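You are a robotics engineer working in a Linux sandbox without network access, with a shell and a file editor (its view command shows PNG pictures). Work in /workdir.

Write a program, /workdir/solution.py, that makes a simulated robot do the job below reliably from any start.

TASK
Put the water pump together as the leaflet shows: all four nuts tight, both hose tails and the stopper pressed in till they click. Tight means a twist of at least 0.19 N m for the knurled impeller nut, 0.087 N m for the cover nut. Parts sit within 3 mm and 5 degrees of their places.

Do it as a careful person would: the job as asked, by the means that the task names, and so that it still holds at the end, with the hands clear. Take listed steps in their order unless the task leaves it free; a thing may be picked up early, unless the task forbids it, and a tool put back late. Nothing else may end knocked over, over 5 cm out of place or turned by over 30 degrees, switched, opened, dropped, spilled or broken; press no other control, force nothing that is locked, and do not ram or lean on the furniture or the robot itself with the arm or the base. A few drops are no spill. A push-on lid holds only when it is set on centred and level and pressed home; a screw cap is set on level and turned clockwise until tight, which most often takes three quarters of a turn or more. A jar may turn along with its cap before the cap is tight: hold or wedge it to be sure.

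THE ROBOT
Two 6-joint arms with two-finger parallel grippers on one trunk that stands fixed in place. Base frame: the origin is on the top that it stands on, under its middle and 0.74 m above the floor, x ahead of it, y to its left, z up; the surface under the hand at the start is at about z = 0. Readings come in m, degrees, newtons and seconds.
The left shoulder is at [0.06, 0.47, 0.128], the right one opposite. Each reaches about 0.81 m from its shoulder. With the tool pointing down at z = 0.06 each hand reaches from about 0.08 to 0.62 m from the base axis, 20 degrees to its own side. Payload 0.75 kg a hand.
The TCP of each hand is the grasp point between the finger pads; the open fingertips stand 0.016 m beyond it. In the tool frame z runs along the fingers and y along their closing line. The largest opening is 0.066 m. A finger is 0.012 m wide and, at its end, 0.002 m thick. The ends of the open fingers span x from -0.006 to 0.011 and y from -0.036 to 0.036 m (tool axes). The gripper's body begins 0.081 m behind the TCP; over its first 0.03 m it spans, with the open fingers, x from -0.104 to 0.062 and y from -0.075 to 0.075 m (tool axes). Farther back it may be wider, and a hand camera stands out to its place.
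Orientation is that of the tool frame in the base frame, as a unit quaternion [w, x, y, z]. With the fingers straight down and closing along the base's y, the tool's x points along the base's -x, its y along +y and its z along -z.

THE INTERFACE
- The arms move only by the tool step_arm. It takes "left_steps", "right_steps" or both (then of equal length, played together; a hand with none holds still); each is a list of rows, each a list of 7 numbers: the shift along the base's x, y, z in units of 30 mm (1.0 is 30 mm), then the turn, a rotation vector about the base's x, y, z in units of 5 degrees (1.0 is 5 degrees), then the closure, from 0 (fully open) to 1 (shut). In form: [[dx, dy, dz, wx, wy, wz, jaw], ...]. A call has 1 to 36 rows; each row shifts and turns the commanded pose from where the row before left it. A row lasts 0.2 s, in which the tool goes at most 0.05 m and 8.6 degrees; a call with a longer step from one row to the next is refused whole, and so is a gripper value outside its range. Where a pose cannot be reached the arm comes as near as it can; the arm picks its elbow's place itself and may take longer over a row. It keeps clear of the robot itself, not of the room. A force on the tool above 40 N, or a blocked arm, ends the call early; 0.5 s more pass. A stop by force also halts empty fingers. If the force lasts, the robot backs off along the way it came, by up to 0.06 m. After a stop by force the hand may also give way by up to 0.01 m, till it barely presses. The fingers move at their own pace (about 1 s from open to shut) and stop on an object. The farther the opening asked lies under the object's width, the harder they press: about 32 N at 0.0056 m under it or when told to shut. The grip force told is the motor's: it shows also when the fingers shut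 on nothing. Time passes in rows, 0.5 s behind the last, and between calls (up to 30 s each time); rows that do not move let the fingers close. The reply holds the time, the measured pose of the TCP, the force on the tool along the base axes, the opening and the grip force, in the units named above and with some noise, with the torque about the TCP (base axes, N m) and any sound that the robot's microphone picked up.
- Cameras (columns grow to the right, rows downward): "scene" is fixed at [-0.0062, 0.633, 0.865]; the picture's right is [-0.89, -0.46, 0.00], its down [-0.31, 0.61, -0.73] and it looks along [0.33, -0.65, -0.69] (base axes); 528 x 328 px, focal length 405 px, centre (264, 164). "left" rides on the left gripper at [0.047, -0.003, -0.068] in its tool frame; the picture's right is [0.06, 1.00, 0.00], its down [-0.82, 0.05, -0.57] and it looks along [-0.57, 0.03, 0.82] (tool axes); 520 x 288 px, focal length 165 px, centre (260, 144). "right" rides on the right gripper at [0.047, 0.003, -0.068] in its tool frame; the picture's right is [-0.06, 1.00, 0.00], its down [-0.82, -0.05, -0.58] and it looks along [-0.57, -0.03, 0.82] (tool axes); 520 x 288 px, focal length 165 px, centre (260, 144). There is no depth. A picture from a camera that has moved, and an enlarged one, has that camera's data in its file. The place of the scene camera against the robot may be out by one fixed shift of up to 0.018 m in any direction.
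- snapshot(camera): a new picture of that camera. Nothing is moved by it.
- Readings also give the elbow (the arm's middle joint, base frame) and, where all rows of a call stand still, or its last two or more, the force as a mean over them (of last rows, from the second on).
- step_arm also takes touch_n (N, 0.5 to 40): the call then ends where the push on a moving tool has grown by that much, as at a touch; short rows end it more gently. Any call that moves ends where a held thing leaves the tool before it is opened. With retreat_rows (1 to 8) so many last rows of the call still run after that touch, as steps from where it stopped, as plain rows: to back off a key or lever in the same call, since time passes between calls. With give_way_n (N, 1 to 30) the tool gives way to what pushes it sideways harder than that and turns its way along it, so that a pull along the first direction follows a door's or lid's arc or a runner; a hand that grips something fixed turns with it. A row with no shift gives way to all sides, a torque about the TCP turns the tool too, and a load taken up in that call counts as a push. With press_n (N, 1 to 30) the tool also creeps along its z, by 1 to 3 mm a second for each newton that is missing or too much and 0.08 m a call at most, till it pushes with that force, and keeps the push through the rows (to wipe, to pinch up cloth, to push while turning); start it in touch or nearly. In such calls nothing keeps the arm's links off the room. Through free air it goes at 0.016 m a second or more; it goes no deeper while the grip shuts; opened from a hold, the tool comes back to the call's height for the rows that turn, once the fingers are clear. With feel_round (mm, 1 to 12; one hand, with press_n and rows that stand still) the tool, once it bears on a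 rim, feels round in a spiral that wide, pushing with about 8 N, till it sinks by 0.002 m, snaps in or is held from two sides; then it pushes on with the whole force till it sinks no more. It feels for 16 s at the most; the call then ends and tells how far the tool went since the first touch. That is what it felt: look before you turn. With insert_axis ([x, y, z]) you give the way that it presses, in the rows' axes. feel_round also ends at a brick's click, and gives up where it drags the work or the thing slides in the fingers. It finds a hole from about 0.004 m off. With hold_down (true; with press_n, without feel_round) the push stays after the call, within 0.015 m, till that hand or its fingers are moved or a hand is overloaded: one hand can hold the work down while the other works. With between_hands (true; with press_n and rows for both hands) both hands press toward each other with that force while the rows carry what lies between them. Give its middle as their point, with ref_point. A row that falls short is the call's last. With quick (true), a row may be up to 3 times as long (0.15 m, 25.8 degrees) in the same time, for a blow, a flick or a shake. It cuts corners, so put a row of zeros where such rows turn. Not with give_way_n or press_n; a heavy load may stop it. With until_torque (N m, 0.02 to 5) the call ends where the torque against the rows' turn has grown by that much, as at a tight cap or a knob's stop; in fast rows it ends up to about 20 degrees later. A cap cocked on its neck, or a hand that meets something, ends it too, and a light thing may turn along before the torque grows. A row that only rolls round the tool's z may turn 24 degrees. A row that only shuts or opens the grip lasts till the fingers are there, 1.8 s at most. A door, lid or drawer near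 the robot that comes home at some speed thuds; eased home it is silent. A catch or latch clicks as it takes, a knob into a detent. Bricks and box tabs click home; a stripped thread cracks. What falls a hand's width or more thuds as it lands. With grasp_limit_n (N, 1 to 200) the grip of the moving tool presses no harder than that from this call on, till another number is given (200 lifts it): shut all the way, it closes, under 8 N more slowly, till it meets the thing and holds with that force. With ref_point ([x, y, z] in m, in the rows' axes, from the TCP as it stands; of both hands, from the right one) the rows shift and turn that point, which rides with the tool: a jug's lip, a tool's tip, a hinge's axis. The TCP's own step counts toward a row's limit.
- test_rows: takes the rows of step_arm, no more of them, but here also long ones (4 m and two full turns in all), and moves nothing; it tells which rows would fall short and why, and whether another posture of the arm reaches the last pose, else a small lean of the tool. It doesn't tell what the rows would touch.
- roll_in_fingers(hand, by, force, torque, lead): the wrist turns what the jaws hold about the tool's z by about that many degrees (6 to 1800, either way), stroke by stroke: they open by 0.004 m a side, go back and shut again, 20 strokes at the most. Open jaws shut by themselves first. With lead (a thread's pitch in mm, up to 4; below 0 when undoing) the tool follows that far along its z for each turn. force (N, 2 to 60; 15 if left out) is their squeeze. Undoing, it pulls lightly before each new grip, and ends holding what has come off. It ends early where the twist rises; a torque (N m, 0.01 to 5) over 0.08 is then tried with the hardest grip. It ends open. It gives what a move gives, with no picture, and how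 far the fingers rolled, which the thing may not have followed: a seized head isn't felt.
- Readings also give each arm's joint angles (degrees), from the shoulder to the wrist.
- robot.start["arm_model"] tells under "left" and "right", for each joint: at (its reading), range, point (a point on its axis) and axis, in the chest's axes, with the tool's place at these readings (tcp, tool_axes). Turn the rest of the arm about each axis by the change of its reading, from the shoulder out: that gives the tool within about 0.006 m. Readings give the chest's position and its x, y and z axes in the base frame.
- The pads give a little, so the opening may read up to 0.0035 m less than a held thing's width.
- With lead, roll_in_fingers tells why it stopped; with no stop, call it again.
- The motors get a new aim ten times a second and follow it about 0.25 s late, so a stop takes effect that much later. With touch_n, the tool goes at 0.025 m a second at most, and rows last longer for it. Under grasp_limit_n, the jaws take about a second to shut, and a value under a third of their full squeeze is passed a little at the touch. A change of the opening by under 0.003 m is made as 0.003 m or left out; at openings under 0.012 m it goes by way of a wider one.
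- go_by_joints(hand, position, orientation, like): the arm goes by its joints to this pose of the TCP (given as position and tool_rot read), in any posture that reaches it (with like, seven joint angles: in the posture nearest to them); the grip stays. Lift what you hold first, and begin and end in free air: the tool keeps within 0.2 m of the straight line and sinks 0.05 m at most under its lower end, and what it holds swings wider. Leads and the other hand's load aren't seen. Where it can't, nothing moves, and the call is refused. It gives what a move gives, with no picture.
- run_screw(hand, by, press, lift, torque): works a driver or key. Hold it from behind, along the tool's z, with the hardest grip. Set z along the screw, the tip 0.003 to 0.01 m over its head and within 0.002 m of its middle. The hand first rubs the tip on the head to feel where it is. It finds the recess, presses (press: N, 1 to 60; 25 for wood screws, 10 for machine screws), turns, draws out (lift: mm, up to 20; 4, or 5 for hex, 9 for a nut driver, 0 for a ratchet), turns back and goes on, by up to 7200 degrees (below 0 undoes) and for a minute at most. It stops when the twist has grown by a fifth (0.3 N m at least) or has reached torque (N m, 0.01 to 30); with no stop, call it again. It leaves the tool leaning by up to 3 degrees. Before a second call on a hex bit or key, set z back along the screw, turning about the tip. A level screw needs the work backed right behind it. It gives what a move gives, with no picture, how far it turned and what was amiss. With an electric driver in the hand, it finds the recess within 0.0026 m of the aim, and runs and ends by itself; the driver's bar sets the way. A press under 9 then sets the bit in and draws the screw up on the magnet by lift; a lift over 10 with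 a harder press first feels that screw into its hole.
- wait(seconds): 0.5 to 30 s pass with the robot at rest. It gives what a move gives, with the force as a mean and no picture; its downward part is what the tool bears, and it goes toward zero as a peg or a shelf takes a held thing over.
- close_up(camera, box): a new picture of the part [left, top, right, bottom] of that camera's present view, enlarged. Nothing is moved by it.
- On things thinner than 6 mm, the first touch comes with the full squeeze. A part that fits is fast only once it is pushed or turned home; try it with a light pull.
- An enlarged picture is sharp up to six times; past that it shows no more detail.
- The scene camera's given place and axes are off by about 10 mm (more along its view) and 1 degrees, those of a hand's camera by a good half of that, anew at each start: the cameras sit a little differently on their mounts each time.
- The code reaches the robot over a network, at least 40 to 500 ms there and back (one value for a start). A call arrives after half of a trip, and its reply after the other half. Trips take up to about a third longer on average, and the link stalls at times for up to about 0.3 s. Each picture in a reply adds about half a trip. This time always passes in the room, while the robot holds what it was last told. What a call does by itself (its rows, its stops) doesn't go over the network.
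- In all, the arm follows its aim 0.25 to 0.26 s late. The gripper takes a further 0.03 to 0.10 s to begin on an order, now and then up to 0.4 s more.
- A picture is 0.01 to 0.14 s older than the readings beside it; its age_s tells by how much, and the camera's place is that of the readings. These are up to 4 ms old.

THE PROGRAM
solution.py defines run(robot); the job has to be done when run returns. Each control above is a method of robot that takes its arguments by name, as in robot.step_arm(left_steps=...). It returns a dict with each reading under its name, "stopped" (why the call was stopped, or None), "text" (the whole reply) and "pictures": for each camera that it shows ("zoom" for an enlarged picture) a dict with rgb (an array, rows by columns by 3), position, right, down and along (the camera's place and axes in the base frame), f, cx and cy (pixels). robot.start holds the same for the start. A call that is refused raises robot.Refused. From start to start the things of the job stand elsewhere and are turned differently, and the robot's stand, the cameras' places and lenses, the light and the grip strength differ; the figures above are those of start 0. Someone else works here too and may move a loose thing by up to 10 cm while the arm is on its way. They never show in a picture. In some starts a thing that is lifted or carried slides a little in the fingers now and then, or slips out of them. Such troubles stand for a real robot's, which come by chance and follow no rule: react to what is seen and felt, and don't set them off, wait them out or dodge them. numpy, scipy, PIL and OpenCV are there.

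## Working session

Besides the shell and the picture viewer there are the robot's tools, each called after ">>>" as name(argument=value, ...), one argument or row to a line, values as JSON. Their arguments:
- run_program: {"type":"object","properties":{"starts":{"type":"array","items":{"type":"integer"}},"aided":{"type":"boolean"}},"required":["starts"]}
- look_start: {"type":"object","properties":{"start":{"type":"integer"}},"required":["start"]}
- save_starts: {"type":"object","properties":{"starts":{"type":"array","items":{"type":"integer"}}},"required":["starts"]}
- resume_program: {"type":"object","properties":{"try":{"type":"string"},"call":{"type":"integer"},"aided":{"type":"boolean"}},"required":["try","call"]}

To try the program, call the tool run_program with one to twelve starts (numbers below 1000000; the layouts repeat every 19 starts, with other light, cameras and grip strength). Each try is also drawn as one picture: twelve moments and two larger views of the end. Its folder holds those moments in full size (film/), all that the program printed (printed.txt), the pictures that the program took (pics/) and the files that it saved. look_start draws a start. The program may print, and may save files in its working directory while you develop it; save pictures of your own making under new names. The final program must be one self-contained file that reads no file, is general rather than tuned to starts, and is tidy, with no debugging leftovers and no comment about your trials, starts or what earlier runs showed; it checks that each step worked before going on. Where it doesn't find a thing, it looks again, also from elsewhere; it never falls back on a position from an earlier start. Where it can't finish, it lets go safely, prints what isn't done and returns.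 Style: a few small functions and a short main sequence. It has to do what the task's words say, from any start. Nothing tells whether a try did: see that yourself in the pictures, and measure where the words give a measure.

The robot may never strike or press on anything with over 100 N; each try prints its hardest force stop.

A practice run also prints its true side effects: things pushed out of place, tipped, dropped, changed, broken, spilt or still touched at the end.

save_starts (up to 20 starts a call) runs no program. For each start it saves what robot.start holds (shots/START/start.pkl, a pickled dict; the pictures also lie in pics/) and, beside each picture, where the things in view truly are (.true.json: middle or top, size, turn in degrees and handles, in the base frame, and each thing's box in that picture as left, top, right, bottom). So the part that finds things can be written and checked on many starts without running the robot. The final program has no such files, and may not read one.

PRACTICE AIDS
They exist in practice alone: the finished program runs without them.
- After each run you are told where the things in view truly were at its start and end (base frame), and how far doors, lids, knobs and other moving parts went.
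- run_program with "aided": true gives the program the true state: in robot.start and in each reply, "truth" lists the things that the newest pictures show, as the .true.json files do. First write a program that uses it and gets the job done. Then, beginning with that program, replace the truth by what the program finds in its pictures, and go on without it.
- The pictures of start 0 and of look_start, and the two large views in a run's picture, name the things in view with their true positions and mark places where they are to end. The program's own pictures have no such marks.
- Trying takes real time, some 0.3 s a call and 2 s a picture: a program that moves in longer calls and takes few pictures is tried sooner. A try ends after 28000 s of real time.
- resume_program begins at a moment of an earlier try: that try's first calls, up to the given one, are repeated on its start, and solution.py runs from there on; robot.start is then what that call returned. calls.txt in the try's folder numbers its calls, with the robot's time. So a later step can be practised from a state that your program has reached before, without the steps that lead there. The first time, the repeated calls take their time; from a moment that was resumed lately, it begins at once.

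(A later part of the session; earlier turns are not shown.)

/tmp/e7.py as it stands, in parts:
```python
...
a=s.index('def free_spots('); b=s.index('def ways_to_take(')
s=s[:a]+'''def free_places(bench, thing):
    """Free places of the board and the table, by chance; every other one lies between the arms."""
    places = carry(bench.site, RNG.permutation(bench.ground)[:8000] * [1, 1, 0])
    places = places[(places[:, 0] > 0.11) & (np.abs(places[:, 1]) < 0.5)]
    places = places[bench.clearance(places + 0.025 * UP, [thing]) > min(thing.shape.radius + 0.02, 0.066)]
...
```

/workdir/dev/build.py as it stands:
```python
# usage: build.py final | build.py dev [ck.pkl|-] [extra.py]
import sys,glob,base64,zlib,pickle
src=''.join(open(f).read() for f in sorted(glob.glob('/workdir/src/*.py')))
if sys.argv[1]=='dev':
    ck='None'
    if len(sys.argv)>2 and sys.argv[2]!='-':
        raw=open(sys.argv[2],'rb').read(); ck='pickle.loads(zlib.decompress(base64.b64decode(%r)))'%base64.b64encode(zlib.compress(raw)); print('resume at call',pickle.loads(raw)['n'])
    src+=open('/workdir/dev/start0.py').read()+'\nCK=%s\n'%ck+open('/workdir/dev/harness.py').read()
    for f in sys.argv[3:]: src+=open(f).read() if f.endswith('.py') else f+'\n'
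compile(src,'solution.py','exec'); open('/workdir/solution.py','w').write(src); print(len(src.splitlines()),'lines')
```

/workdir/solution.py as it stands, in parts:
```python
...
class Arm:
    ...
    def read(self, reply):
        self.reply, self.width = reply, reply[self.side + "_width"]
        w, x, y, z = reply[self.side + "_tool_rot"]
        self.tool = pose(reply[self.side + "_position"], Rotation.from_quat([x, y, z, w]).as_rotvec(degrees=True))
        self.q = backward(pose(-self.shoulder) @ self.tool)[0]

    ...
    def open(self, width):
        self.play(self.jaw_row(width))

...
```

View /tmp/v.png

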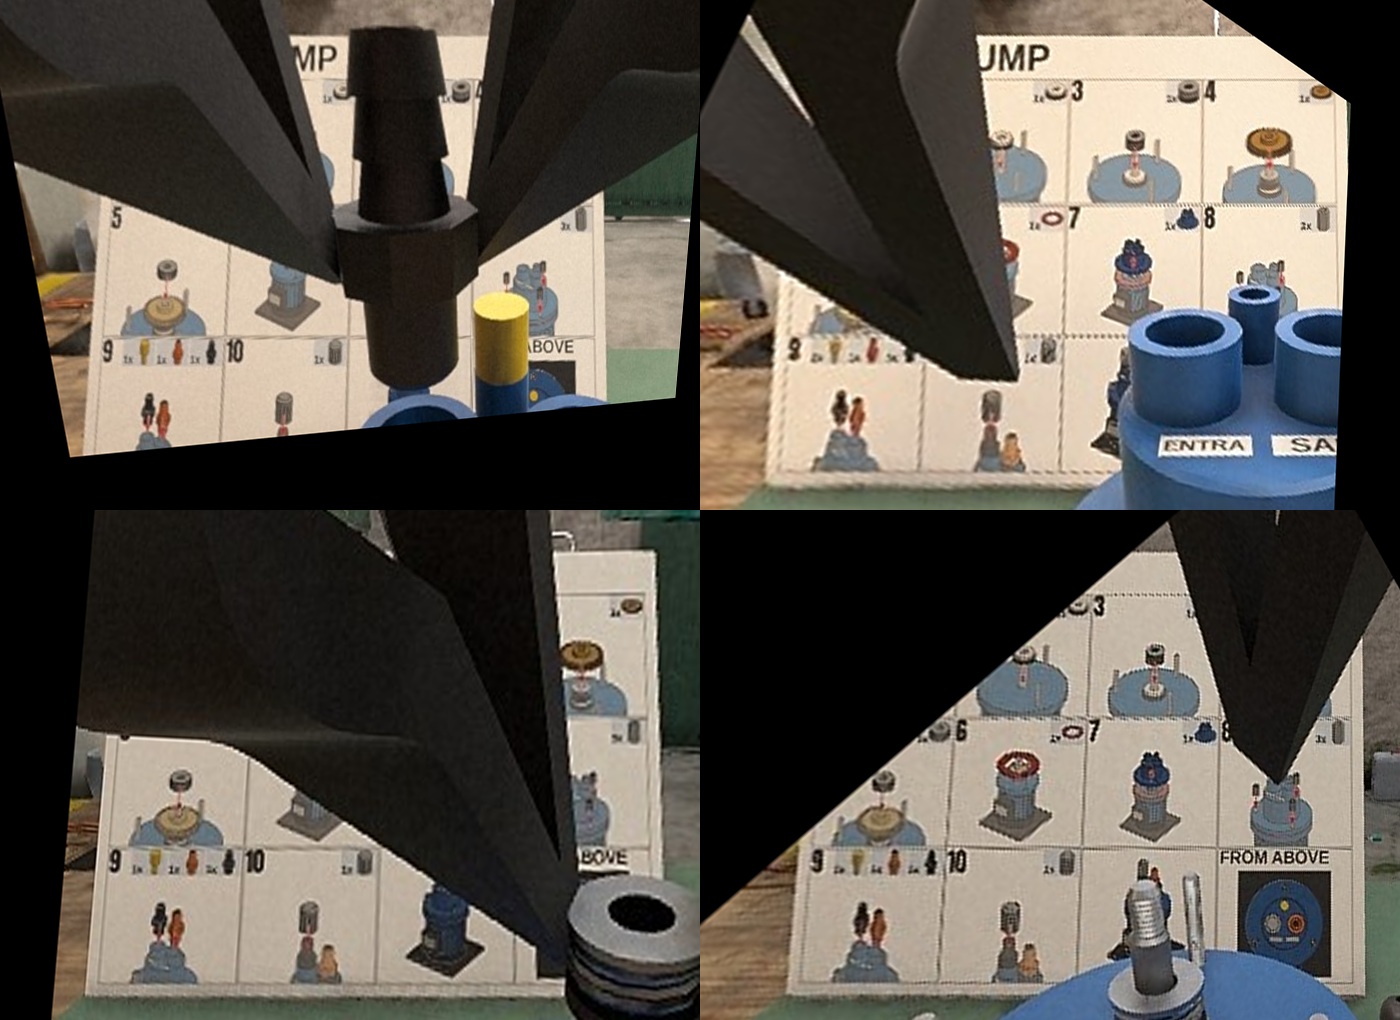

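```bash
cd /workdir && python3 dev/build.py dev - && OMP_NUM_THREADS=1 timeout 570 python3 dev/smoke.py 39 2>&1 | head -1 | cut -c1-300; python3 dev/build.py final && cp -r src dev/src_054 && python3 - <<'E'
import ast,builtins,re
src=open('/workdir/solution.py').read(); t=ast.parse(src)
names=[n.id for n in ast.walk(t) if isinstance(n,ast.Name) and isinstance(n.ctx,ast.Load)]+[n.attr for n in ast.walk(t) if isinstance(n,ast.Attribute)]
defs=[n.name for n in ast.walk(t) if isinstance(n,(ast.FunctionDef,ast.ClassDef))]+[n.id for n in ast.walk(t) if isinstance(n,ast.Name) and isinstance(n.ctx,ast.Store)]+[(a.asname or a.name) for n in ast.walk(t) if isinstance(n,(ast.Import,ast.ImportFrom)) for a in n.names]
print('unused',sorted(set(defs)-set(names)))
args=[a.arg for n in ast.walk(t) if isinstance(n,ast.arguments) for a in n.args+n.kwonlyargs+[x for x in (n.vararg,n.kwarg) if x]]+[n.name for n in ast.walk(t) if isinstance(n,ast.ExceptHandler)]
print('undefined',sorted({n.id for n in ast.walk(t) if isinstance(n,ast.Name)}-set(defs)-set(args)-set(dir(builtins))))
print(max(map(len,src.splitlines())), re.findall(r'print\(|open\([\'"]|truth|pickle',src))
E
sed -n 1,40p solution.py; md5sum solution.py
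```

```text
1918 lines
['0:p1', '1:p1P1', '2:p1', '3:p1s1', '4:p1', '5:k2p1', '6:p1s1', '7:s1!1', '8:s1!1', '9:k2P1!1', '10:p1P1', '11:P1!1', '12:p1']
1777 lines
unused ['_', '__init__', 'run']
undefined []
144 ['print(']
"""Assembles the water pump as its leaflet shows, with two soft arms and their hand cameras."""
from collections import namedtuple
from contextlib import suppress
from functools import cached_property
from itertools import product
from operator import itemgetter

import cv2
import numpy as np
from numpy.lib.stride_tricks import sliding_window_view
from numpy.linalg import inv, norm
from scipy.optimize import least_squares, linear_sum_assignment
from scipy.spatial.distance import cdist
from scipy.spatial.transform import Rotation

MM = 1e-3
UP = np.array([0.0, 0.0, 1.0])
RNG = np.random.default_rng(0)


class Failed(Exception):
    """A step did not work, and may be tried again."""


class HeldUp(Failed):
    """A force ended a move."""


class GiveUp(Exception):
    """It is of no use, or not safe, to go on."""


# ---------------------------------------------------------------- poses

def pose(at=(0, 0, 0), turn=(0, 0, 0)):
    """4 x 4 pose(s) from a place and a rotation vector in degrees."""
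    at, turn = np.broadcast_arrays(np.asarray(at, float), np.asarray(turn, float))
    T = np.zeros(at.shape[:-1] + (4, 4))
    T[..., :3, :3] = Rotation.from_rotvec(turn.reshape(-1, 3), degrees=True).as_matrix().reshape(at.shape + (3,))
    T[..., :3, 3], T[..., 3, 3] = at, 1
636184c57b0b9039337ece4356223a88  solution.py
```

>>> run_program(
  starts=[300,301,302,303,304,305,306,307,308,309,310,311],
)

```text
start 300: the program ran to its end; ended at 3221 s after 1342 calls; force stops 0; side effects: none; picture: runs/054_start300/film.png
truly, at the start (base frame, m): ceramic seal ring middle [0.38, 0.055, 0.016], turned -166.0 degrees; sprung shaft seal middle [0.214, 0.29, 0.019], turned -88.0 degrees; brass impeller middle [0.234, 0.221, 0.019], turned -34.0 degrees; pump gasket middle [0.4, 0.195, 0.026], turned -90.0 degrees; pump cover middle [0.302, -0.336, 0.046], turned -112.0 degrees; inlet strainer middle [0.217, -0.12, 0.028], turned -15.0 degrees; knurled impeller nut middle [0.468, 0.074, 0.018], turned 55.0 degrees; cover nut middle [0.185, 0.017, 0.005], turned 107.0 degrees; cover nut middle [0.203, -0.394, 0.017], turned 46.0 degrees; black hose tail middle [0.182, -0.174, 0.015], turned 129.0 degrees; orange hose tail middle [0.466, -0.049, 0.026], turned -174.0 degrees; priming stopper middle [0.435, -0.39, 0.019], turned -119.0 degrees; pump motor middle [0.33, -0.05, 0.098], turned -90.0 degrees; nut driver middle [0.5, -0.25, 0.027], turned -90.0 degrees; pump work board middle [0.475, -0.05, 0.006], turned -90.0 degrees; gasket rest middle [0.4, 0.195, 0.018], turned -90.0 degrees
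truly, at the end (base frame, m): ceramic seal ring middle [0.331, -0.05, 0.141], turned -129.0 degrees; brass impeller middle [0.331, -0.049, 0.166], turned -124.0 degrees; pump gasket middle [0.33, -0.049, 0.138], turned 150.0 degrees; pump cover middle [0.33, -0.048, 0.174], turned -90.0 degrees; inlet strainer middle [0.33, -0.03, 0.234], turned 58.0 degrees; knurled impeller nut middle [0.331, -0.049, 0.179], turned -16.0 degrees; cover nut middle [0.306, -0.007, 0.157], turned 155.0 degrees; cover nut middle [0.306, -0.092, 0.157], turned 148.0 degrees; black hose tail middle [0.33, -0.031, 0.217], turned 150.0 degrees; orange hose tail middle [0.33, -0.066, 0.217], turned 41.0 degrees; priming stopper middle [0.354, -0.048, 0.207], turned -170.0 degrees

start 301: the program ran to its end; ended at 2691 s after 1228 calls; force stops 0; side effects: none; picture: runs/054_start301/film.png
truly, at the start (base frame, m): ceramic seal ring middle [0.476, 0.221, 0.016], turned 48.0 degrees; sprung shaft seal middle [0.208, -0.013, 0.019], turned -90.0 degrees; brass impeller middle [0.263, 0.405, 0.017], turned 26.0 degrees; pump gasket middle [0.4, 0.295, 0.026], turned -90.0 degrees; pump cover middle [0.189, -0.25, 0.045], turned -3.0 degrees; inlet strainer middle [0.332, 0.432, 0.012], turned -174.0 degrees; knurled impeller nut middle [0.47, 0.067, 0.018], turned 40.0 degrees; cover nut middle [0.237, 0.187, 0.017], turned -177.0 degrees; cover nut middle [0.465, -0.005, 0.017], turned -176.0 degrees; cover nut middle [0.318, -0.236, 0.017], turned -176.0 degrees; black hose tail middle [0.431, 0.148, 0.026], turned -102.0 degrees; orange hose tail middle [0.453, -0.117, 0.026], turned -107.0 degrees; priming stopper middle [0.442, -0.071, 0.019],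 turned 60.0 degrees; pump motor middle [0.33, 0.05, 0.098], turned -90.0 degrees; gasket rest middle [0.4, 0.295, 0.018], turned -90.0 degrees; pump work board middle [0.475, 0.05, 0.006], turned -90.0 degrees
truly, at the end (base frame, m): ceramic seal ring middle [0.33, 0.051, 0.141], turned 37.0 degrees; sprung shaft seal middle [0.33, 0.05, 0.153], turned -125.0 degrees; brass impeller middle [0.331, 0.05, 0.166], turned -137.0 degrees; pump gasket middle [0.329, 0.051, 0.138], turned 150.0 degrees; pump cover middle [0.33, 0.049, 0.174], turned -90.0 degrees; inlet strainer middle [0.33, 0.066, 0.234], turned 146.0 degrees; knurled impeller nut middle [0.33, 0.05, 0.179], turned 40.0 degrees; cover nut middle [0.306, 0.008, 0.157], turned -173.0 degrees; cover nut middle [0.379, 0.05, 0.157], turned -133.0 degrees; cover nut middle [0.306, 0.093, 0.157], turned -178.0 degrees; black hose tail middle [0.33, 0.067, 0.217], turned 66.0 degrees; orange hose tail middle [0.33, 0.032, 0.217], turned -135.0 degrees; gasket rest middle [0.4, 0.295, 0.018], turned -90.0 degrees

start 302: the program ran to its end; ended at 2736 s after 1114 calls; force stops 0; side effects: none; picture: runs/054_start302/film.png
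truly, at the start (base frame, m): ceramic seal ring middle [0.318, -0.148, 0.016], turned 128.0 degrees; sprung shaft seal middle [0.138, 0.084, 0.012], turned -70.0 degrees; brass impeller middle [0.431, 0.128, 0.019], turned 172.0 degrees; pump gasket middle [0.35, 0.245, 0.026], turned -90.0 degrees; pump cover middle [0.212, -0.33, 0.046], turned 68.0 degrees; inlet strainer middle [0.166, -0.069, 0.028], turned -11.0 degrees; knurled impeller nut middle [0.16, 0.214, 0.018], turned -68.0 degrees; cover nut middle [0.236, 0.159, 0.017], turned -174.0 degrees; cover nut middle [0.268, 0.12, 0.017], turned -174.0 degrees; cover nut middle [0.437, -0.028, 0.017], turned -175.0 degrees; black hose tail middle [0.334, -0.218, 0.026], turned 140.0 degrees; orange hose tail middle [0.392, 0.007, 0.026], turned 158.0 degrees; priming stopper middle [0.394, -0.123, 0.019], turned 178.0 degrees; pump motor middle [0.28, 0.0, 0.098], turned -90.0 degrees; gasket rest middle [0.35, 0.245, 0.018], turned -90.0 degrees; nut driver middle [0.45, -0.2, 0.027], turned -90.0 degrees
truly, at the end (base frame, m): brass impeller middle [0.28, 0.0, 0.166], turned -131.0 degrees; pump gasket middle [0.25, 0.05, 0.119], turned -154.0 degrees; pump cover middle [0.212, -0.33, 0.046], turned 68.0 degrees; inlet strainer middle [0.166, -0.069, 0.028], turned -11.0 degrees; knurled impeller nut middle [0.28, 0.0, 0.179], turned 144.0 degrees; cover nut middle [0.236, 0.159, 0.017], turned -173.0 degrees; cover nut middle [0.268, 0.12, 0.017], turned -173.0 degrees; black hose tail middle [0.331, -0.222, 0.026], turned -133.0 degrees; orange hose tail middle [0.394, 0.011, 0.026], turned 67.0 degrees; priming stopper middle [0.394, -0.125, 0.019], turned -98.0 degrees; gasket rest middle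 [0.35, 0.245, 0.018], turned -90.0 degrees
Stopped, as the gasket is not to be found. Not done: gasket, cover, cover nut 1, cover nut 2, cover nut 3, stopper, black hose tail, orange hose tail, strainer.

start 303: the program ran to its end; ended at 4995 s after 2003 calls; force stops 0; side effects: none; picture: runs/054_start303/film.png
truly, at the start (base frame, m): ceramic seal ring middle [0.435, 0.074, 0.016], turned 15.0 degrees; sprung shaft seal middle [0.325, 0.132, 0.019], turned 107.0 degrees; brass impeller middle [0.238, 0.321, 0.019], turned 43.0 degrees; pump gasket middle [0.35, 0.245, 0.026], turned -90.0 degrees; pump cover middle [0.35, -0.255, 0.046], turned -90.0 degrees; inlet strainer middle [0.164, -0.11, 0.028], turned -5.0 degrees; knurled impeller nut middle [0.142, -0.021, 0.012], turned -94.0 degrees; cover nut middle [0.416, -0.133, 0.017], turned -177.0 degrees; cover nut middle [0.229, -0.251, 0.017], turned -176.0 degrees; black hose tail middle [0.153, -0.23, 0.026], turned 151.0 degrees; orange hose tail middle [0.37, 0.106, 0.026], turned 6.0 degrees; priming stopper middle [0.265, -0.254, 0.019], turned -165.0 degrees; pump motor middle [0.28, 0.0, 0.098], turned -90.0 degrees; gasket rest middle [0.35, 0.245, 0.018], turned -90.0 degrees; nut driver middle [0.45, -0.2, 0.027], turned -90.0 degrees; pump work board middle [0.425, 0.0, 0.006], turned -90.0 degrees
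truly, at the end (base frame, m): ceramic seal ring middle [0.28, 0.001, 0.141], turned 6.0 degrees; sprung shaft seal middle [0.281, 0.0, 0.153], turned 150.0 degrees; brass impeller middle [0.281, 0.001, 0.166], turned 135.0 degrees; pump gasket middle [0.28, 0.001, 0.138], turned 150.0 degrees; pump cover middle [0.28, 0.002, 0.174], turned -90.0 degrees; inlet strainer middle [0.28, 0.019, 0.234], turned 54.0 degrees; cover nut middle [0.33, 0.001, 0.157], turned -88.0 degrees; cover nut middle [0.256, -0.042, 0.157], turned -135.0 degrees; black hose tail middle [0.28, 0.019, 0.217], turned -162.0 degrees; orange hose tail middle [0.28, -0.016, 0.217], turned 164.0 degrees; priming stopper middle [0.304, 0.002, 0.207], turned -55.0 degrees; gasket rest middle [0.35, 0.245, 0.018], turned -90.0 degrees

start 304: the program ran to its end; ended at 2545 s after 1159 calls; force stops 0; side effects: none; picture: runs/054_start304/film.png
truly, at the start (base frame, m): ceramic seal ring middle [0.312, 0.094, 0.016], turned -84.0 degrees; sprung shaft seal middle [0.438, 0.002, 0.019], turned -85.0 degrees; brass impeller middle [0.202, 0.141, 0.019], turned 12.0 degrees; pump gasket middle [0.4, 0.095, 0.026], turned -90.0 degrees; pump cover middle [0.364, -0.424, 0.046], turned -46.0 degrees; inlet strainer middle [0.369, -0.277, 0.028], turned 25.0 degrees; knurled impeller nut middle [0.48, -0.179, 0.018], turned 180.0 degrees; cover nut middle [0.282, 0.016, 0.017], turned -177.0 degrees; cover nut middle [0.422, -0.238, 0.017], turned -177.0 degrees; cover nut middle [0.495, -0.133, 0.017], turned -176.0 degrees; black hose tail middle [0.17, -0.347, 0.014], turned 62.0 degrees; orange hose tail middle [0.491, -0.069, 0.026], turned 33.0 degrees; priming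 stopper middle [0.203, -0.145, 0.019], turned 133.0 degrees; pump motor middle [0.33, -0.15, 0.098], turned -90.0 degrees; pump work board middle [0.475, -0.15, 0.006], turned -90.0 degrees; nut driver middle [0.5, -0.35, 0.027], turned -90.0 degrees
truly, at the end (base frame, m): ceramic seal ring middle [0.33, -0.149, 0.141], turned -125.0 degrees; sprung shaft seal middle [0.331, -0.148, 0.153], turned -114.0 degrees; pump gasket middle [0.331, -0.149, 0.138], turned -90.0 degrees; pump cover middle [0.332, -0.148, 0.174], turned -90.0 degrees; inlet strainer middle [0.332, -0.131, 0.234], turned -5.0 degrees; cover nut middle [0.38, -0.149, 0.157], turned -172.0 degrees; cover nut middle [0.306, -0.191, 0.157], turned 166.0 degrees; black hose tail middle [0.332, -0.131, 0.217], turned -128.0 degrees; orange hose tail middle [0.332, -0.166, 0.217], turned -104.0 degrees; nut driver middle [0.5, -0.35, 0.027], turned -90.0 degrees; pump motor middle [0.331, -0.149, 0.098], turned -90.0 degrees

start 305: the program ran to its end; ended at 2778 s after 1136 calls; force stops 0; side effects: none; picture: runs/054_start305/film.png
truly, at the start (base frame, m): ceramic seal ring middle [0.205, 0.304, 0.016], turned 176.0 degrees; sprung shaft seal middle [0.224, 0.128, 0.019], turned 120.0 degrees; brass impeller middle [0.251, 0.384, 0.019], turned -95.0 degrees; pump gasket middle [0.4, 0.295, 0.026], turned -90.0 degrees; pump cover middle [0.316, -0.238, 0.046], turned 69.0 degrees; inlet strainer middle [0.341, 0.15, 0.028], turned 99.0 degrees; knurled impeller nut middle [0.493, 0.328, 0.018], turned 173.0 degrees; cover nut middle [0.273, -0.046, 0.017], turned -177.0 degrees; cover nut middle [0.202, -0.131, 0.017], turned 65.0 degrees; cover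 nut middle [0.212, -0.267, 0.017], turned -177.0 degrees; black hose tail middle [0.182, 0.072, 0.013], turned 170.0 degrees; orange hose tail middle [0.429, -0.25, 0.026], turned -68.0 degrees; priming stopper middle [0.211, -0.313, 0.007], turned -107.0 degrees; pump motor middle [0.33, 0.05, 0.098], turned -90.0 degrees; gasket rest middle [0.4, 0.295, 0.018], turned -90.0 degrees; pump work board middle [0.475, 0.05, 0.006], turned -90.0 degrees
truly, at the end (base frame, m): brass impeller middle [0.331, 0.05, 0.166], turned 97.0 degrees; pump gasket middle [0.329, 0.049, 0.138], turned -91.0 degrees; pump cover middle [0.329, 0.051, 0.174], turned -91.0 degrees; inlet strainer middle [0.33, 0.068, 0.234], turned 172.0 degrees; knurled impeller nut middle [0.33, 0.05, 0.179], turned 77.0 degrees; cover nut middle [0.306, 0.008, 0.157], turned -171.0 degrees; cover nut middle [0.379, 0.05, 0.157], turned -129.0 degrees; black hose tail middle [0.33, 0.068, 0.217], turned 88.0 degrees; orange hose tail middle [0.329, 0.033, 0.217], turned -86.0 degrees; priming stopper middle [0.354, 0.05, 0.207], turned 162.0 degrees; gasket rest middle [0.4, 0.295, 0.018], turned -90.0 degrees

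start 306: the program ran to its end; ended at 2674 s after 1157 calls; force stops 0; side effects: none; picture: runs/054_start306/film.png
truly, at the start (base frame, m): ceramic seal ring middle [0.449, -0.165, 0.016], turned -137.0 degrees; sprung shaft seal middle [0.257, -0.262, 0.019], turned 166.0 degrees; brass impeller middle [0.281, 0.151, 0.019], turned -9.0 degrees; pump gasket middle [0.4, 0.095, 0.026], turned -90.0 degrees; pump cover middle [0.347, -0.517, 0.044], turned 116.0 degrees; inlet strainer middle [0.176, 0.0, 0.012], turned -90.0 degrees; knurled impeller nut middle [0.31, -0.323, 0.018], turned 33.0 degrees; cover nut middle [0.32, -0.272, 0.017], turned -175.0 degrees; cover nut middle [0.214, -0.076, 0.017], turned -176.0 degrees; black hose tail middle [0.189, -0.343, 0.017], turned -150.0 degrees; orange hose tail middle [0.36, -0.314, 0.026], turned -94.0 degrees; priming stopper middle [0.185, -0.132, 0.007], turned -155.0 degrees; pump motor middle [0.33, -0.15, 0.098], turned -90.0 degrees; nut driver middle [0.5, -0.35, 0.027], turned -90.0 degrees; pump work board middle [0.475, -0.15, 0.006], turned -90.0 degrees
truly, at the end (base frame, m): brass impeller middle [0.331, -0.149, 0.166], turned 22.0 degrees; pump gasket middle [0.33, -0.149, 0.138], turned -90.0 degrees; pump cover middle [0.33, -0.148, 0.174], turned -90.0 degrees; inlet strainer middle [0.33, -0.13, 0.234], turned 102.0 degrees; cover nut middle [0.306, -0.107, 0.157], turned -159.0 degrees; cover nut middle [0.306, -0.192, 0.157], turned -102.0 degrees; cover nut middle [0.379, -0.149, 0.157], turned -101.0 degrees; black hose tail middle [0.33, -0.131, 0.217], turned -157.0 degrees; orange hose tail middle [0.33, -0.166, 0.217], turned -105.0 degrees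; priming stopper middle [0.354, -0.148, 0.207], turned 6.0 degrees; nut driver middle [0.5, -0.35, 0.027], turned -90.0 degrees; pump motor middle [0.33, -0.149, 0.098], turned -90.0 degrees

start 307: the program ran to its end; ended at 2709 s after 1137 calls; force stops 0; side effects: none; picture: runs/054_start307/film.png
truly, at the start (base frame, m): ceramic seal ring middle [0.21, -0.011, 0.016], turned -32.0 degrees; sprung shaft seal middle [0.209, 0.226, 0.019], turned -43.0 degrees; brass impeller middle [0.286, 0.368, 0.019], turned -26.0 degrees; pump gasket middle [0.4, 0.295, 0.026], turned -90.0 degrees; pump cover middle [0.37, -0.271, 0.046], turned 177.0 degrees; inlet strainer middle [0.336, 0.193, 0.028], turned -46.0 degrees; knurled impeller nut middle [0.187, 0.062, 0.006], turned -95.0 degrees; cover nut middle [0.22, -0.132, 0.017], turned -176.0 degrees; cover nut middle [0.227, 0.081, 0.017], turned -176.0 degrees; cover nut middle [0.384, -0.058, 0.017], turned -175.0 degrees; black hose tail middle [0.208, 0.142, 0.026], turned 81.0 degrees; orange hose tail middle [0.474, 0.113, 0.026], turned 67.0 degrees; priming stopper middle [0.19, -0.3, 0.007], turned -60.0 degrees; pump motor middle [0.33, 0.05, 0.098], turned -90.0 degrees; gasket rest middle [0.4, 0.295, 0.018], turned -90.0 degrees; nut driver middle [0.5, -0.15, 0.027], turned -90.0 degrees
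truly, at the end (base frame, m): ceramic seal ring middle [0.33, 0.05, 0.141], turned -84.0 degrees; sprung shaft seal middle [0.331, 0.049, 0.153], turned 168.0 degrees; brass impeller middle [0.331, 0.05, 0.166], turned 47.0 degrees; pump gasket middle [0.33, 0.049, 0.138], turned 150.0 degrees; pump cover middle [0.331, 0.049, 0.174], turned -90.0 degrees; inlet strainer middle [0.331, 0.066, 0.234], turned 28.0 degrees; knurled impeller nut middle [0.331, 0.05, 0.179], turned -167.0 degrees; cover nut middle [0.38, 0.05, 0.157], turned -87.0 degrees; cover nut middle [0.306, 0.092, 0.157], turned 167.0 degrees; cover nut middle [0.306, 0.007, 0.157], turned 163.0 degrees; black hose tail middle [0.331, 0.066, 0.217], turned 53.0 degrees; orange hose tail middle [0.331, 0.031, 0.217], turned 177.0 degrees; priming stopper middle [0.355, 0.049, 0.207], turned -146.0 degrees; gasket rest middle [0.4, 0.295, 0.018], turned -90.0 degrees

start 308: the program ran to its end; ended at 2785 s after 1252 calls; force stops 1, the hardest at 40 N; side effects: none; picture: runs/054_start308/film.png
truly, at the start (base frame, m): ceramic seal ring middle [0.187, 0.091, 0.01], turned -71.0 degrees; sprung shaft seal middle [0.475, 0.133, 0.019], turned 104.0 degrees; brass impeller middle [0.193, 0.277, 0.016], turned 17.0 degrees; pump gasket middle [0.4, 0.245, 0.026], turned -90.0 degrees; pump cover middle [0.367, -0.337, 0.046], turned -117.0 degrees; inlet strainer middle [0.247, 0.118, 0.028], turned -87.0 degrees; knurled impeller nut middle [0.298, 0.315, 0.018], turned -40.0 degrees; cover nut middle [0.477, -0.01, 0.017], turned -175.0 degrees; cover nut middle [0.338, -0.185, 0.017], turned -174.0 degrees; cover nut middle [0.412, -0.2, 0.017], turned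 -174.0 degrees; black hose tail middle [0.202, -0.341, 0.025], turned 148.0 degrees; orange hose tail middle [0.227, 0.028, 0.026], turned -175.0 degrees; priming stopper middle [0.204, -0.075, 0.019], turned -119.0 degrees; gasket rest middle [0.4, 0.245, 0.018], turned -90.0 degrees; pump motor middle [0.33, 0.0, 0.098], turned -90.0 degrees; pump leaflet middle [0.644, 0.13, 0.145], turned -90.0 degrees
truly, at the end (base frame, m): sprung shaft seal middle [0.331, -0.001, 0.153], turned 74.0 degrees; brass impeller middle [0.331, -0.001, 0.166], turned 131.0 degrees; pump gasket middle [0.331, 0.0, 0.138], turned -91.0 degrees; pump cover middle [0.33, 0.001, 0.174], turned -90.0 degrees; inlet strainer middle [0.33, 0.019, 0.234], turned -161.0 degrees; knurled impeller nut middle [0.33, 0.0, 0.179], turned 12.0 degrees; cover nut middle [0.306, -0.043, 0.157], turned -114.0 degrees; cover nut middle [0.379, 0.0, 0.158], turned -14.0 degrees; cover nut middle [0.306, 0.042, 0.157], turned 177.0 degrees; black hose tail middle [0.33, 0.018, 0.217], turned -136.0 degrees; orange hose tail middle [0.33, -0.017, 0.217], turned 176.0 degrees; priming stopper middle [0.354, 0.001, 0.207], turned -72.0 degrees; gasket rest middle [0.4, 0.245, 0.018], turned -90.0 degrees

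start 309: the program ran to its end; ended at 2653 s after 1148 calls; force stops 0; side effects: none; picture: runs/054_start309/film.png
truly, at the start (base frame, m): ceramic seal ring middle [0.33, 0.161, 0.016], turned 91.0 degrees; sprung shaft seal middle [0.211, 0.036, 0.019], turned -85.0 degrees; brass impeller middle [0.196, 0.386, 0.018], turned 71.0 degrees; pump gasket middle [0.4, 0.295, 0.026], turned -90.0 degrees; pump cover middle [0.36, -0.312, 0.044], turned 91.0 degrees; inlet strainer middle [0.445, 0.104, 0.028], turned 164.0 degrees; knurled impeller nut middle [0.2, 0.097, 0.018], turned -13.0 degrees; cover nut middle [0.327, -0.06, 0.017], turned -176.0 degrees; cover nut middle [0.376, -0.189, 0.017], turned -176.0 degrees; cover nut middle [0.43, -0.06, 0.017], turned -176.0 degrees; black hose tail middle [0.49, 0.168, 0.026], turned 157.0 degrees; orange hose tail middle [0.448, 0.058, 0.026], turned 104.0 degrees; priming stopper middle [0.239, -0.275, 0.019], turned -132.0 degrees; pump motor middle [0.33, 0.05, 0.098], turned -90.0 degrees; gasket rest middle [0.4, 0.295, 0.018], turned -90.0 degrees; pump work board middle [0.475, 0.05, 0.006], turned -90.0 degrees
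truly, at the end (base frame, m): ceramic seal ring middle [0.331, 0.049, 0.141], turned 111.0 degrees; sprung shaft seal middle [0.331, 0.049, 0.153], turned 157.0 degrees; brass impeller middle [0.33, 0.05, 0.166], turned 164.0 degrees; pump gasket middle [0.329, 0.051, 0.138], turned 150.0 degrees; pump cover middle [0.33, 0.051, 0.174], turned -90.0 degrees; inlet strainer middle [0.33, 0.069, 0.234], turned -165.0 degrees; knurled impeller nut middle [0.33, 0.05, 0.179], turned -87.0 degrees; cover nut middle [0.306, 0.007, 0.157], turned -170.0 degrees; cover nut middle [0.379, 0.05, 0.157], turned -70.0 degrees; black hose tail middle [0.33, 0.068, 0.217], turned 55.0 degrees; orange hose tail middle [0.33, 0.033, 0.217], turned -178.0 degrees; priming stopper middle [0.354, 0.051, 0.207], turned -152.0 degrees; gasket rest middle [0.4, 0.295, 0.018], turned -90.0 degrees

start 310: the program ran to its end; ended at 3228 s after 1331 calls; force stops 1, the hardest at 45 N; side effects: none; picture: runs/054_start310/film.png
truly, at the start (base frame, m): ceramic seal ring middle [0.429, 0.164, 0.016], turned 176.0 degrees; sprung shaft seal middle [0.231, 0.193, 0.019], turned 46.0 degrees; brass impeller middle [0.139, 0.113, 0.016], turned 84.0 degrees; pump gasket middle [0.35, 0.245, 0.026], turned -90.0 degrees; pump cover middle [0.206, -0.317, 0.046], turned -40.0 degrees; inlet strainer middle [0.177, 0.006, 0.028], turned -71.0 degrees; knurled impeller nut middle [0.288, 0.363, 0.012], turned 3.0 degrees; cover nut middle [0.277, 0.159, 0.017], turned -173.0 degrees; cover nut middle [0.125, -0.215, 0.005], turned -79.0 degrees; cover nut middle [0.362, -0.334, 0.017], turned -174.0 degrees; black hose tail middle [0.129, -0.074, 0.013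], turned 171.0 degrees; orange hose tail middle [0.375, 0.104, 0.026], turned -115.0 degrees; priming stopper middle [0.247, -0.124, 0.019], turned 23.0 degrees; pump motor middle [0.28, 0.0, 0.098], turned -90.0 degrees; gasket rest middle [0.35, 0.245, 0.018], turned -90.0 degrees; pump work board middle [0.425, 0.0, 0.006], turned -90.0 degrees
truly, at the end (base frame, m): ceramic seal ring middle [0.28, 0.001, 0.141], turned 96.0 degrees; sprung shaft seal middle [0.281, 0.001, 0.153], turned 53.0 degrees; brass impeller middle [0.28, 0.001, 0.166], turned -154.0 degrees; pump gasket middle [0.281, 0.001, 0.138], turned 150.0 degrees; pump cover middle [0.28, 0.001, 0.174], turned -89.0 degrees; inlet strainer middle [0.28, 0.018, 0.234], turned -33.0 degrees; knurled impeller nut middle [0.281, 0.001, 0.179], turned -60.0 degrees; cover nut middle [0.256, -0.042, 0.157], turned 149.0 degrees; cover nut middle [0.33, 0.001, 0.157], turned 69.0 degrees; cover nut middle [0.256, 0.043, 0.157], turned 163.0 degrees; black hose tail middle [0.279, 0.018, 0.217], turned 92.0 degrees; orange hose tail middle [0.28, -0.017, 0.217], turned -57.0 degrees; priming stopper middle [0.304, 0.001, 0.207], turned -133.0 degrees; gasket rest middle [0.35, 0.245, 0.018], turned -90.0 degrees

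start 311: the program ran to its end; ended at 3039 s after 1158 calls; force stops 1, the hardest at 44 N; side effects: none; picture: runs/054_start311/film.png
truly, at the start (base frame, m): ceramic seal ring middle [0.364, 0.15, 0.016], turned 82.0 degrees; sprung shaft seal middle [0.115, 0.067, 0.019], turned 43.0 degrees; brass impeller middle [0.131, 0.325, 0.019], turned -9.0 degrees; pump gasket middle [0.3, 0.245, 0.026], turned -90.0 degrees; pump cover middle [0.3, -0.255, 0.046], turned -90.0 degrees; inlet strainer middle [0.075, 0.199, 0.012], turned -85.0 degrees; knurled impeller nut middle [0.399, -0.041, 0.018], turned -93.0 degrees; cover nut middle [0.192, -0.304, 0.017], turned -176.0 degrees; black hose tail middle [0.163, -0.113, 0.026], turned -32.0 degrees; orange hose tail middle [0.25, -0.35, 0.025], turned 162.0 degrees; priming stopper middle [0.222, -0.179, 0.019], turned 92.0 degrees; pump motor middle [0.23, 0.0, 0.098], turned -90.0 degrees; gasket rest middle [0.3, 0.245, 0.018], turned -90.0 degrees; nut driver middle [0.4, -0.2, 0.027], turned -90.0 degrees; pump leaflet middle [0.544, 0.13, 0.145], turned -90.0 degrees; pump work board middle [0.375, 0.0, 0.006], turned -90.0 degrees
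truly, at the end (base frame, m): ceramic seal ring middle [0.231, 0.001, 0.141], turned 92.0 degrees; pump gasket middle [0.23, 0.002, 0.138], turned 150.0 degrees; pump cover middle [0.23, 0.001, 0.174], turned -90.0 degrees; inlet strainer middle [0.23, 0.018, 0.234], turned 75.0 degrees; knurled impeller nut middle [0.23, 0.001, 0.179], turned -91.0 degrees; cover nut middle [0.206, 0.043, 0.157], turned 47.0 degrees; black hose tail middle [0.23, 0.019, 0.217], turned -105.0 degrees; orange hose tail middle [0.23, -0.016, 0.217], turned -37.0 degrees; priming stopper middle [0.254, 0.001, 0.207], turned -73.0 degrees; gasket rest middle [0.3, 0.245, 0.018], turned -90.0 degrees; nut driver middle [0.4, -0.2, 0.027], turned -90.0 degrees
```

View /workdir/runs/054_start302/film.png

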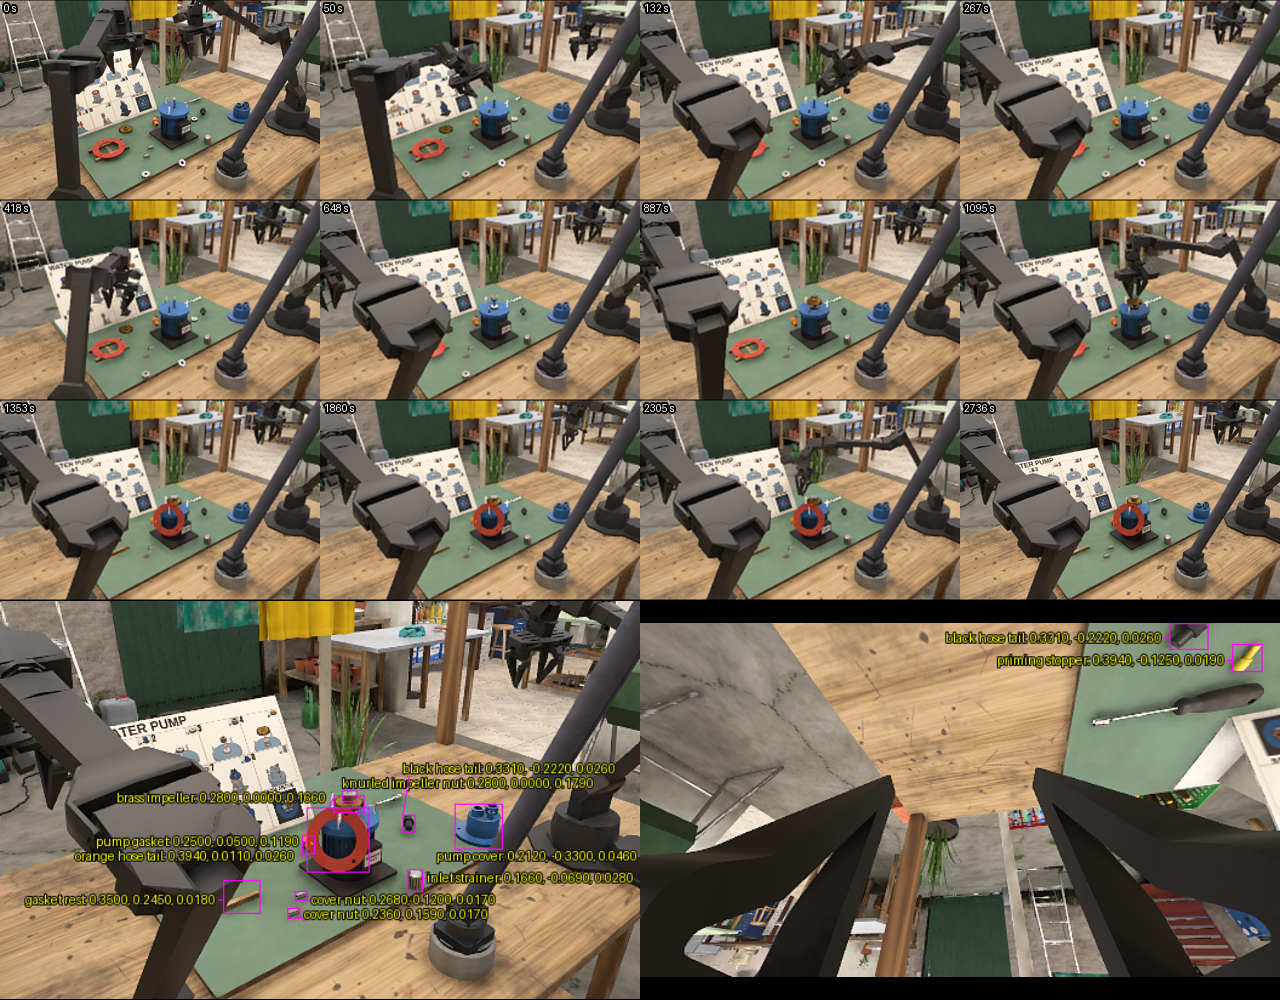

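```bash
cd /workdir; cat dev/fp.py; ls runs/054_start302; ls runs/054_start302/pics | grep -c png; sed -n 420,424p runs/054_start302/calls.txt | cut -c1-300; grep -nEi "stop|left the tool|thud|heard" runs/054_start302/calls.txt | cut -c1-200 | head
```

```text
# fp.py run cols scale n n n-m ...  : montage of a final run's own pictures
import sys,glob,cv2,numpy as np,os
d=sorted(glob.glob(f'/workdir/runs/*_start{sys.argv[1]}'))[-1]; cols,scale=int(sys.argv[2]),float(sys.argv[3])
have={int(os.path.basename(f).split('_')[0]):f for f in glob.glob(d+'/pics/*_zoom.png')}; ims=[]
for a in sys.argv[4:]:
    lo,hi,*st=(list(map(int,a.split('-')))*2)[:3 if a.count('-')==2 else 2]
    for n in [n for n in sorted(have) if lo<=n<=hi][::(st or [1])[0]]:
        im=cv2.resize(cv2.imread(have[n]),(int(520*scale),int(288*scale)),interpolation=cv2.INTER_AREA); cv2.putText(im,str(n),(2,12),0,.45,(0,255,255),1); ims.append(im)
ims+=[ims[0]*0]*(-len(ims)%cols)
cv2.imwrite('/tmp/v.png',np.vstack([np.hstack(ims[i:i+cols]) for i in range(0,len(ims),cols)])); print(len(ims))
calls.txt
film
film.png
pics
printed.txt
solution.py
394
420 903.4 s step_arm
421 903.7 s close_up
422 907.0 s step_arm
423 909.8 s step_arm
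424 910.0 s close_up
```

```bash
cd /workdir && awk '$3=="close_up"{k++; if($2>1100 && $2<1400) printf "%d:%d(%ds) ",k,$1,$2}' runs/054_start302/calls.txt; ls runs/054_start302/pics | sed -n '1,8p;300,304p' | tr '\n' ' '
```

```text
000_left.json 000_left.png 000_right.json 000_right.png 000_scene.json 000_scene.png 005_zoom.json 005_zoom.png 204_zoom.png 206_zoom.json 206_zoom.png 208_zoom.json 208_zoom.png 
```

```bash
cd /workdir && awk '$4=="close_up"{k++; if($2>1100 && $2<1400) printf "%d(%ds) ",$1,$2}' runs/054_start302/calls.txt; python3 dev/fp.py 302 4 0.7 495-600
```

```text
497(1129s) 498(1130s) 504(1146s) 506(1150s) 512(1165s) 523(1192s) 525(1199s) 529(1212s) 532(1215s) 534(1219s) 537(1228s) 540(1237s) 542(1239s) 545(1249s) 547(1251s) 551(1266s) 555(1278s) 558(1288s) 560(1290s) 563(1299s) 566(1311s) 569(1321s) 571(1325s) 573(1328s) 575(1331s) 578(1340s) 580(1343s) 582(1346s) 584(1348s) 587(1358s) 589(1364s) 592(1375s) 596(1391s) 598(1397s) 16
```

View /tmp/v.png

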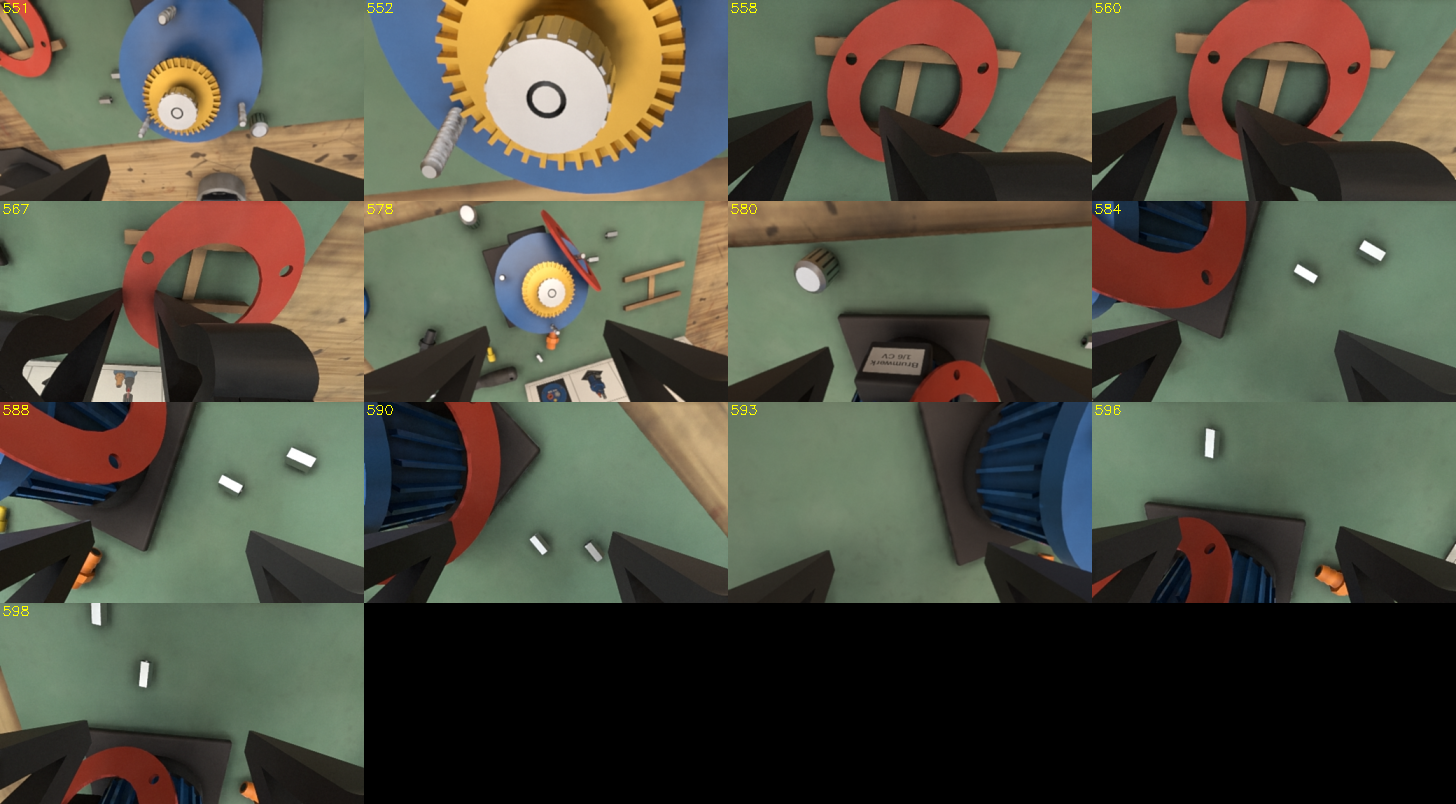

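```bash
cd /workdir && sed -n 506,524p runs/054_start302/calls.txt | tr '\n' ';'; cat dev/drop.py; cat runs/054_start302/pics/578_zoom.json | tr -d ' \n' | cut -c1-600; echo; ls runs/054_start308/pics | grep zoom.png | sed 's/_zoom.png//' | sort -n | awk '$1>560' | tr '\n' ' '; python3 dev/fp.py 303 8 0.36 250-2300-5
```

```text
506 1150.7 s close_up;507 1154.0 s step_arm;508 1157.2 s step_arm;509 1160.6 s step_arm;510 1162.7 s step_arm;511 1165.0 s step_arm;512 1165.3 s close_up;513 1174.4 s step_arm;514 1175.4 s step_arm;515 1176.6 s step_arm;516 1178.8 s step_arm;517 1179.8 s step_arm;518 1180.8 s step_arm;519 1185.6 s step_arm;520 1186.6 s go_by_joints;521 1191.4 s step_arm;522 1192.5 s go_by_joints;523 1192.8 s close_up;524 1199.1 s step_arm;# lets parts fall on purpose, to try the recovery
DROP={}; D.rng=None
_travel=Bench.travel
def travel_(b,arm,q):
    th=arm.held
    if th is None or not DROP.get(th.name): return _travel(b,arm,q)
    DROP[th.name]-=1; drive=arm.drive
    def cut(path,*a):
        k=int(np.clip(len(path)*D.rng.uniform(0.15,0.9),1,len(path))); drive(path[:k]); arm.open(arm.width+0.012)
        LOG('DROP',th.name,arm.hand[:3,3]*1e3); SUMMARY.append('D'); raise Failed('dropped')
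    arm.drive=cut
    try: _travel(b,arm,q)
    finally: del arm.drive
Bench.travel=travel_
_run2=run
def run(robot):
    D.rng=np.random.default_rng(int(robot.start['pictures']['scene']['rgb'].sum()))
    if D.rng.random()<SHARE: DROP.update({t.name:int(D.rng.random()<EACH) for t in pump_parts(None)})
    _run2(robot)
FLIP=set(); _fetch=fetch
def fetch(b,th,whim):
    if th.name in FLIP:
        FLIP.remove(th.name); SUMMARY.append('F'); LOG('FLIP'); DROP[th.name]=0
        grips,cost=th.grips(); take=at_rest(b,th,th.T,grips,0.012)-cost[:,None]
        for T in free_spots(b,th):
            T=pose(carry(T,th.shape.middle)+[0,0,0.055])@spin(RNG.uniform(0,360))@pose(turn=[0,120,0])@pose(-th.shape.middle)
            there=at_rest(b,th,T,grips,0.012); m=take.max(2)+there.max(2)
            if m.max()>-30: break
        if m.max()>-30:
            a,k=np.unravel_index(m.argmax(),m.shape); th.T=th.T@th.symmetries()[take[a,k].argmax()]
            arm=b.arms[a]; pick(b,th,Way(arm,grips[k],grips[k],th.span(grips[k])+0.012,None)); spot=T@th.symmetries()[there[a,k].argmax()]
            set_down(b,arm,spot@inv(arm.hold)); th.lose(); find_again(b,th,spot[:3,3])
    return _fetch(b,th,whim)
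_run3=run
def run(robot):
    r=np.random.default_rng(int(robot.start['pictures']['scene']['rgb'].sum())+1)
    if r.random()<FLIPS: FLIP.update(['ceramic ring','shaft seal','impeller'])
    _run3(robot)
FLIPS=0
RAKE=set(); _fetch4=fetch
def fetch(b,th,whim):
    if th.name in RAKE:
        RAKE.remove(th.name); SUMMARY.append('R'); LOG('RAKE',th.middle*1e3); rake(b,th); raise Failed('raked')
    return _fetch4(b,th,whim)
_run4=run
def run(robot):
    r=np.random.default_rng(int(robot.start['pictures']['scene']['rgb'].sum())+2)
    if r.random()<RAKES: RAKE.update(t.name for t in pump_parts(None) if r.random()<.3 and t.shape.radius<.04)
    _run4(robot)
RAKES=0
{"position":[0.2551,-0.0312,0.3544],"right":[0.2594,0.9459,0.1953],"down":[0.8697,-0.3166,0.3786],"along":[0.4199,0.0717,-0.9047],"f":238.2,"cx":256.4,"cy":208.4,"age_s":0.044}

592 593 597 599 607 610 611 620 626 627 632 636 640 643 647 663 672 673 677 679 684 689 690 691 700 709 710 711 715 716 721 772 773 774 779 781 788 794 795 796 807 817 818 819 822 823 825 917 918 919 926 928 934 947 949 956 961 962 963 976 984 985 986 989 990 993 1048 1049 1050 1054 1056 1061 1065 1066 1072 1080 1081 1084 1087 1097 1098 1104 1106 1111 1125 1127 1132 1137 1138 1156 1162 1163 1166 1168 1182 1183 1190 1192 1197 1211 1212 1214 1221 1225 1226 1252 1259 1260 1263 1266 1277 1278 1284 1286 1292 1296 1297 1306 1315 1316 80
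```

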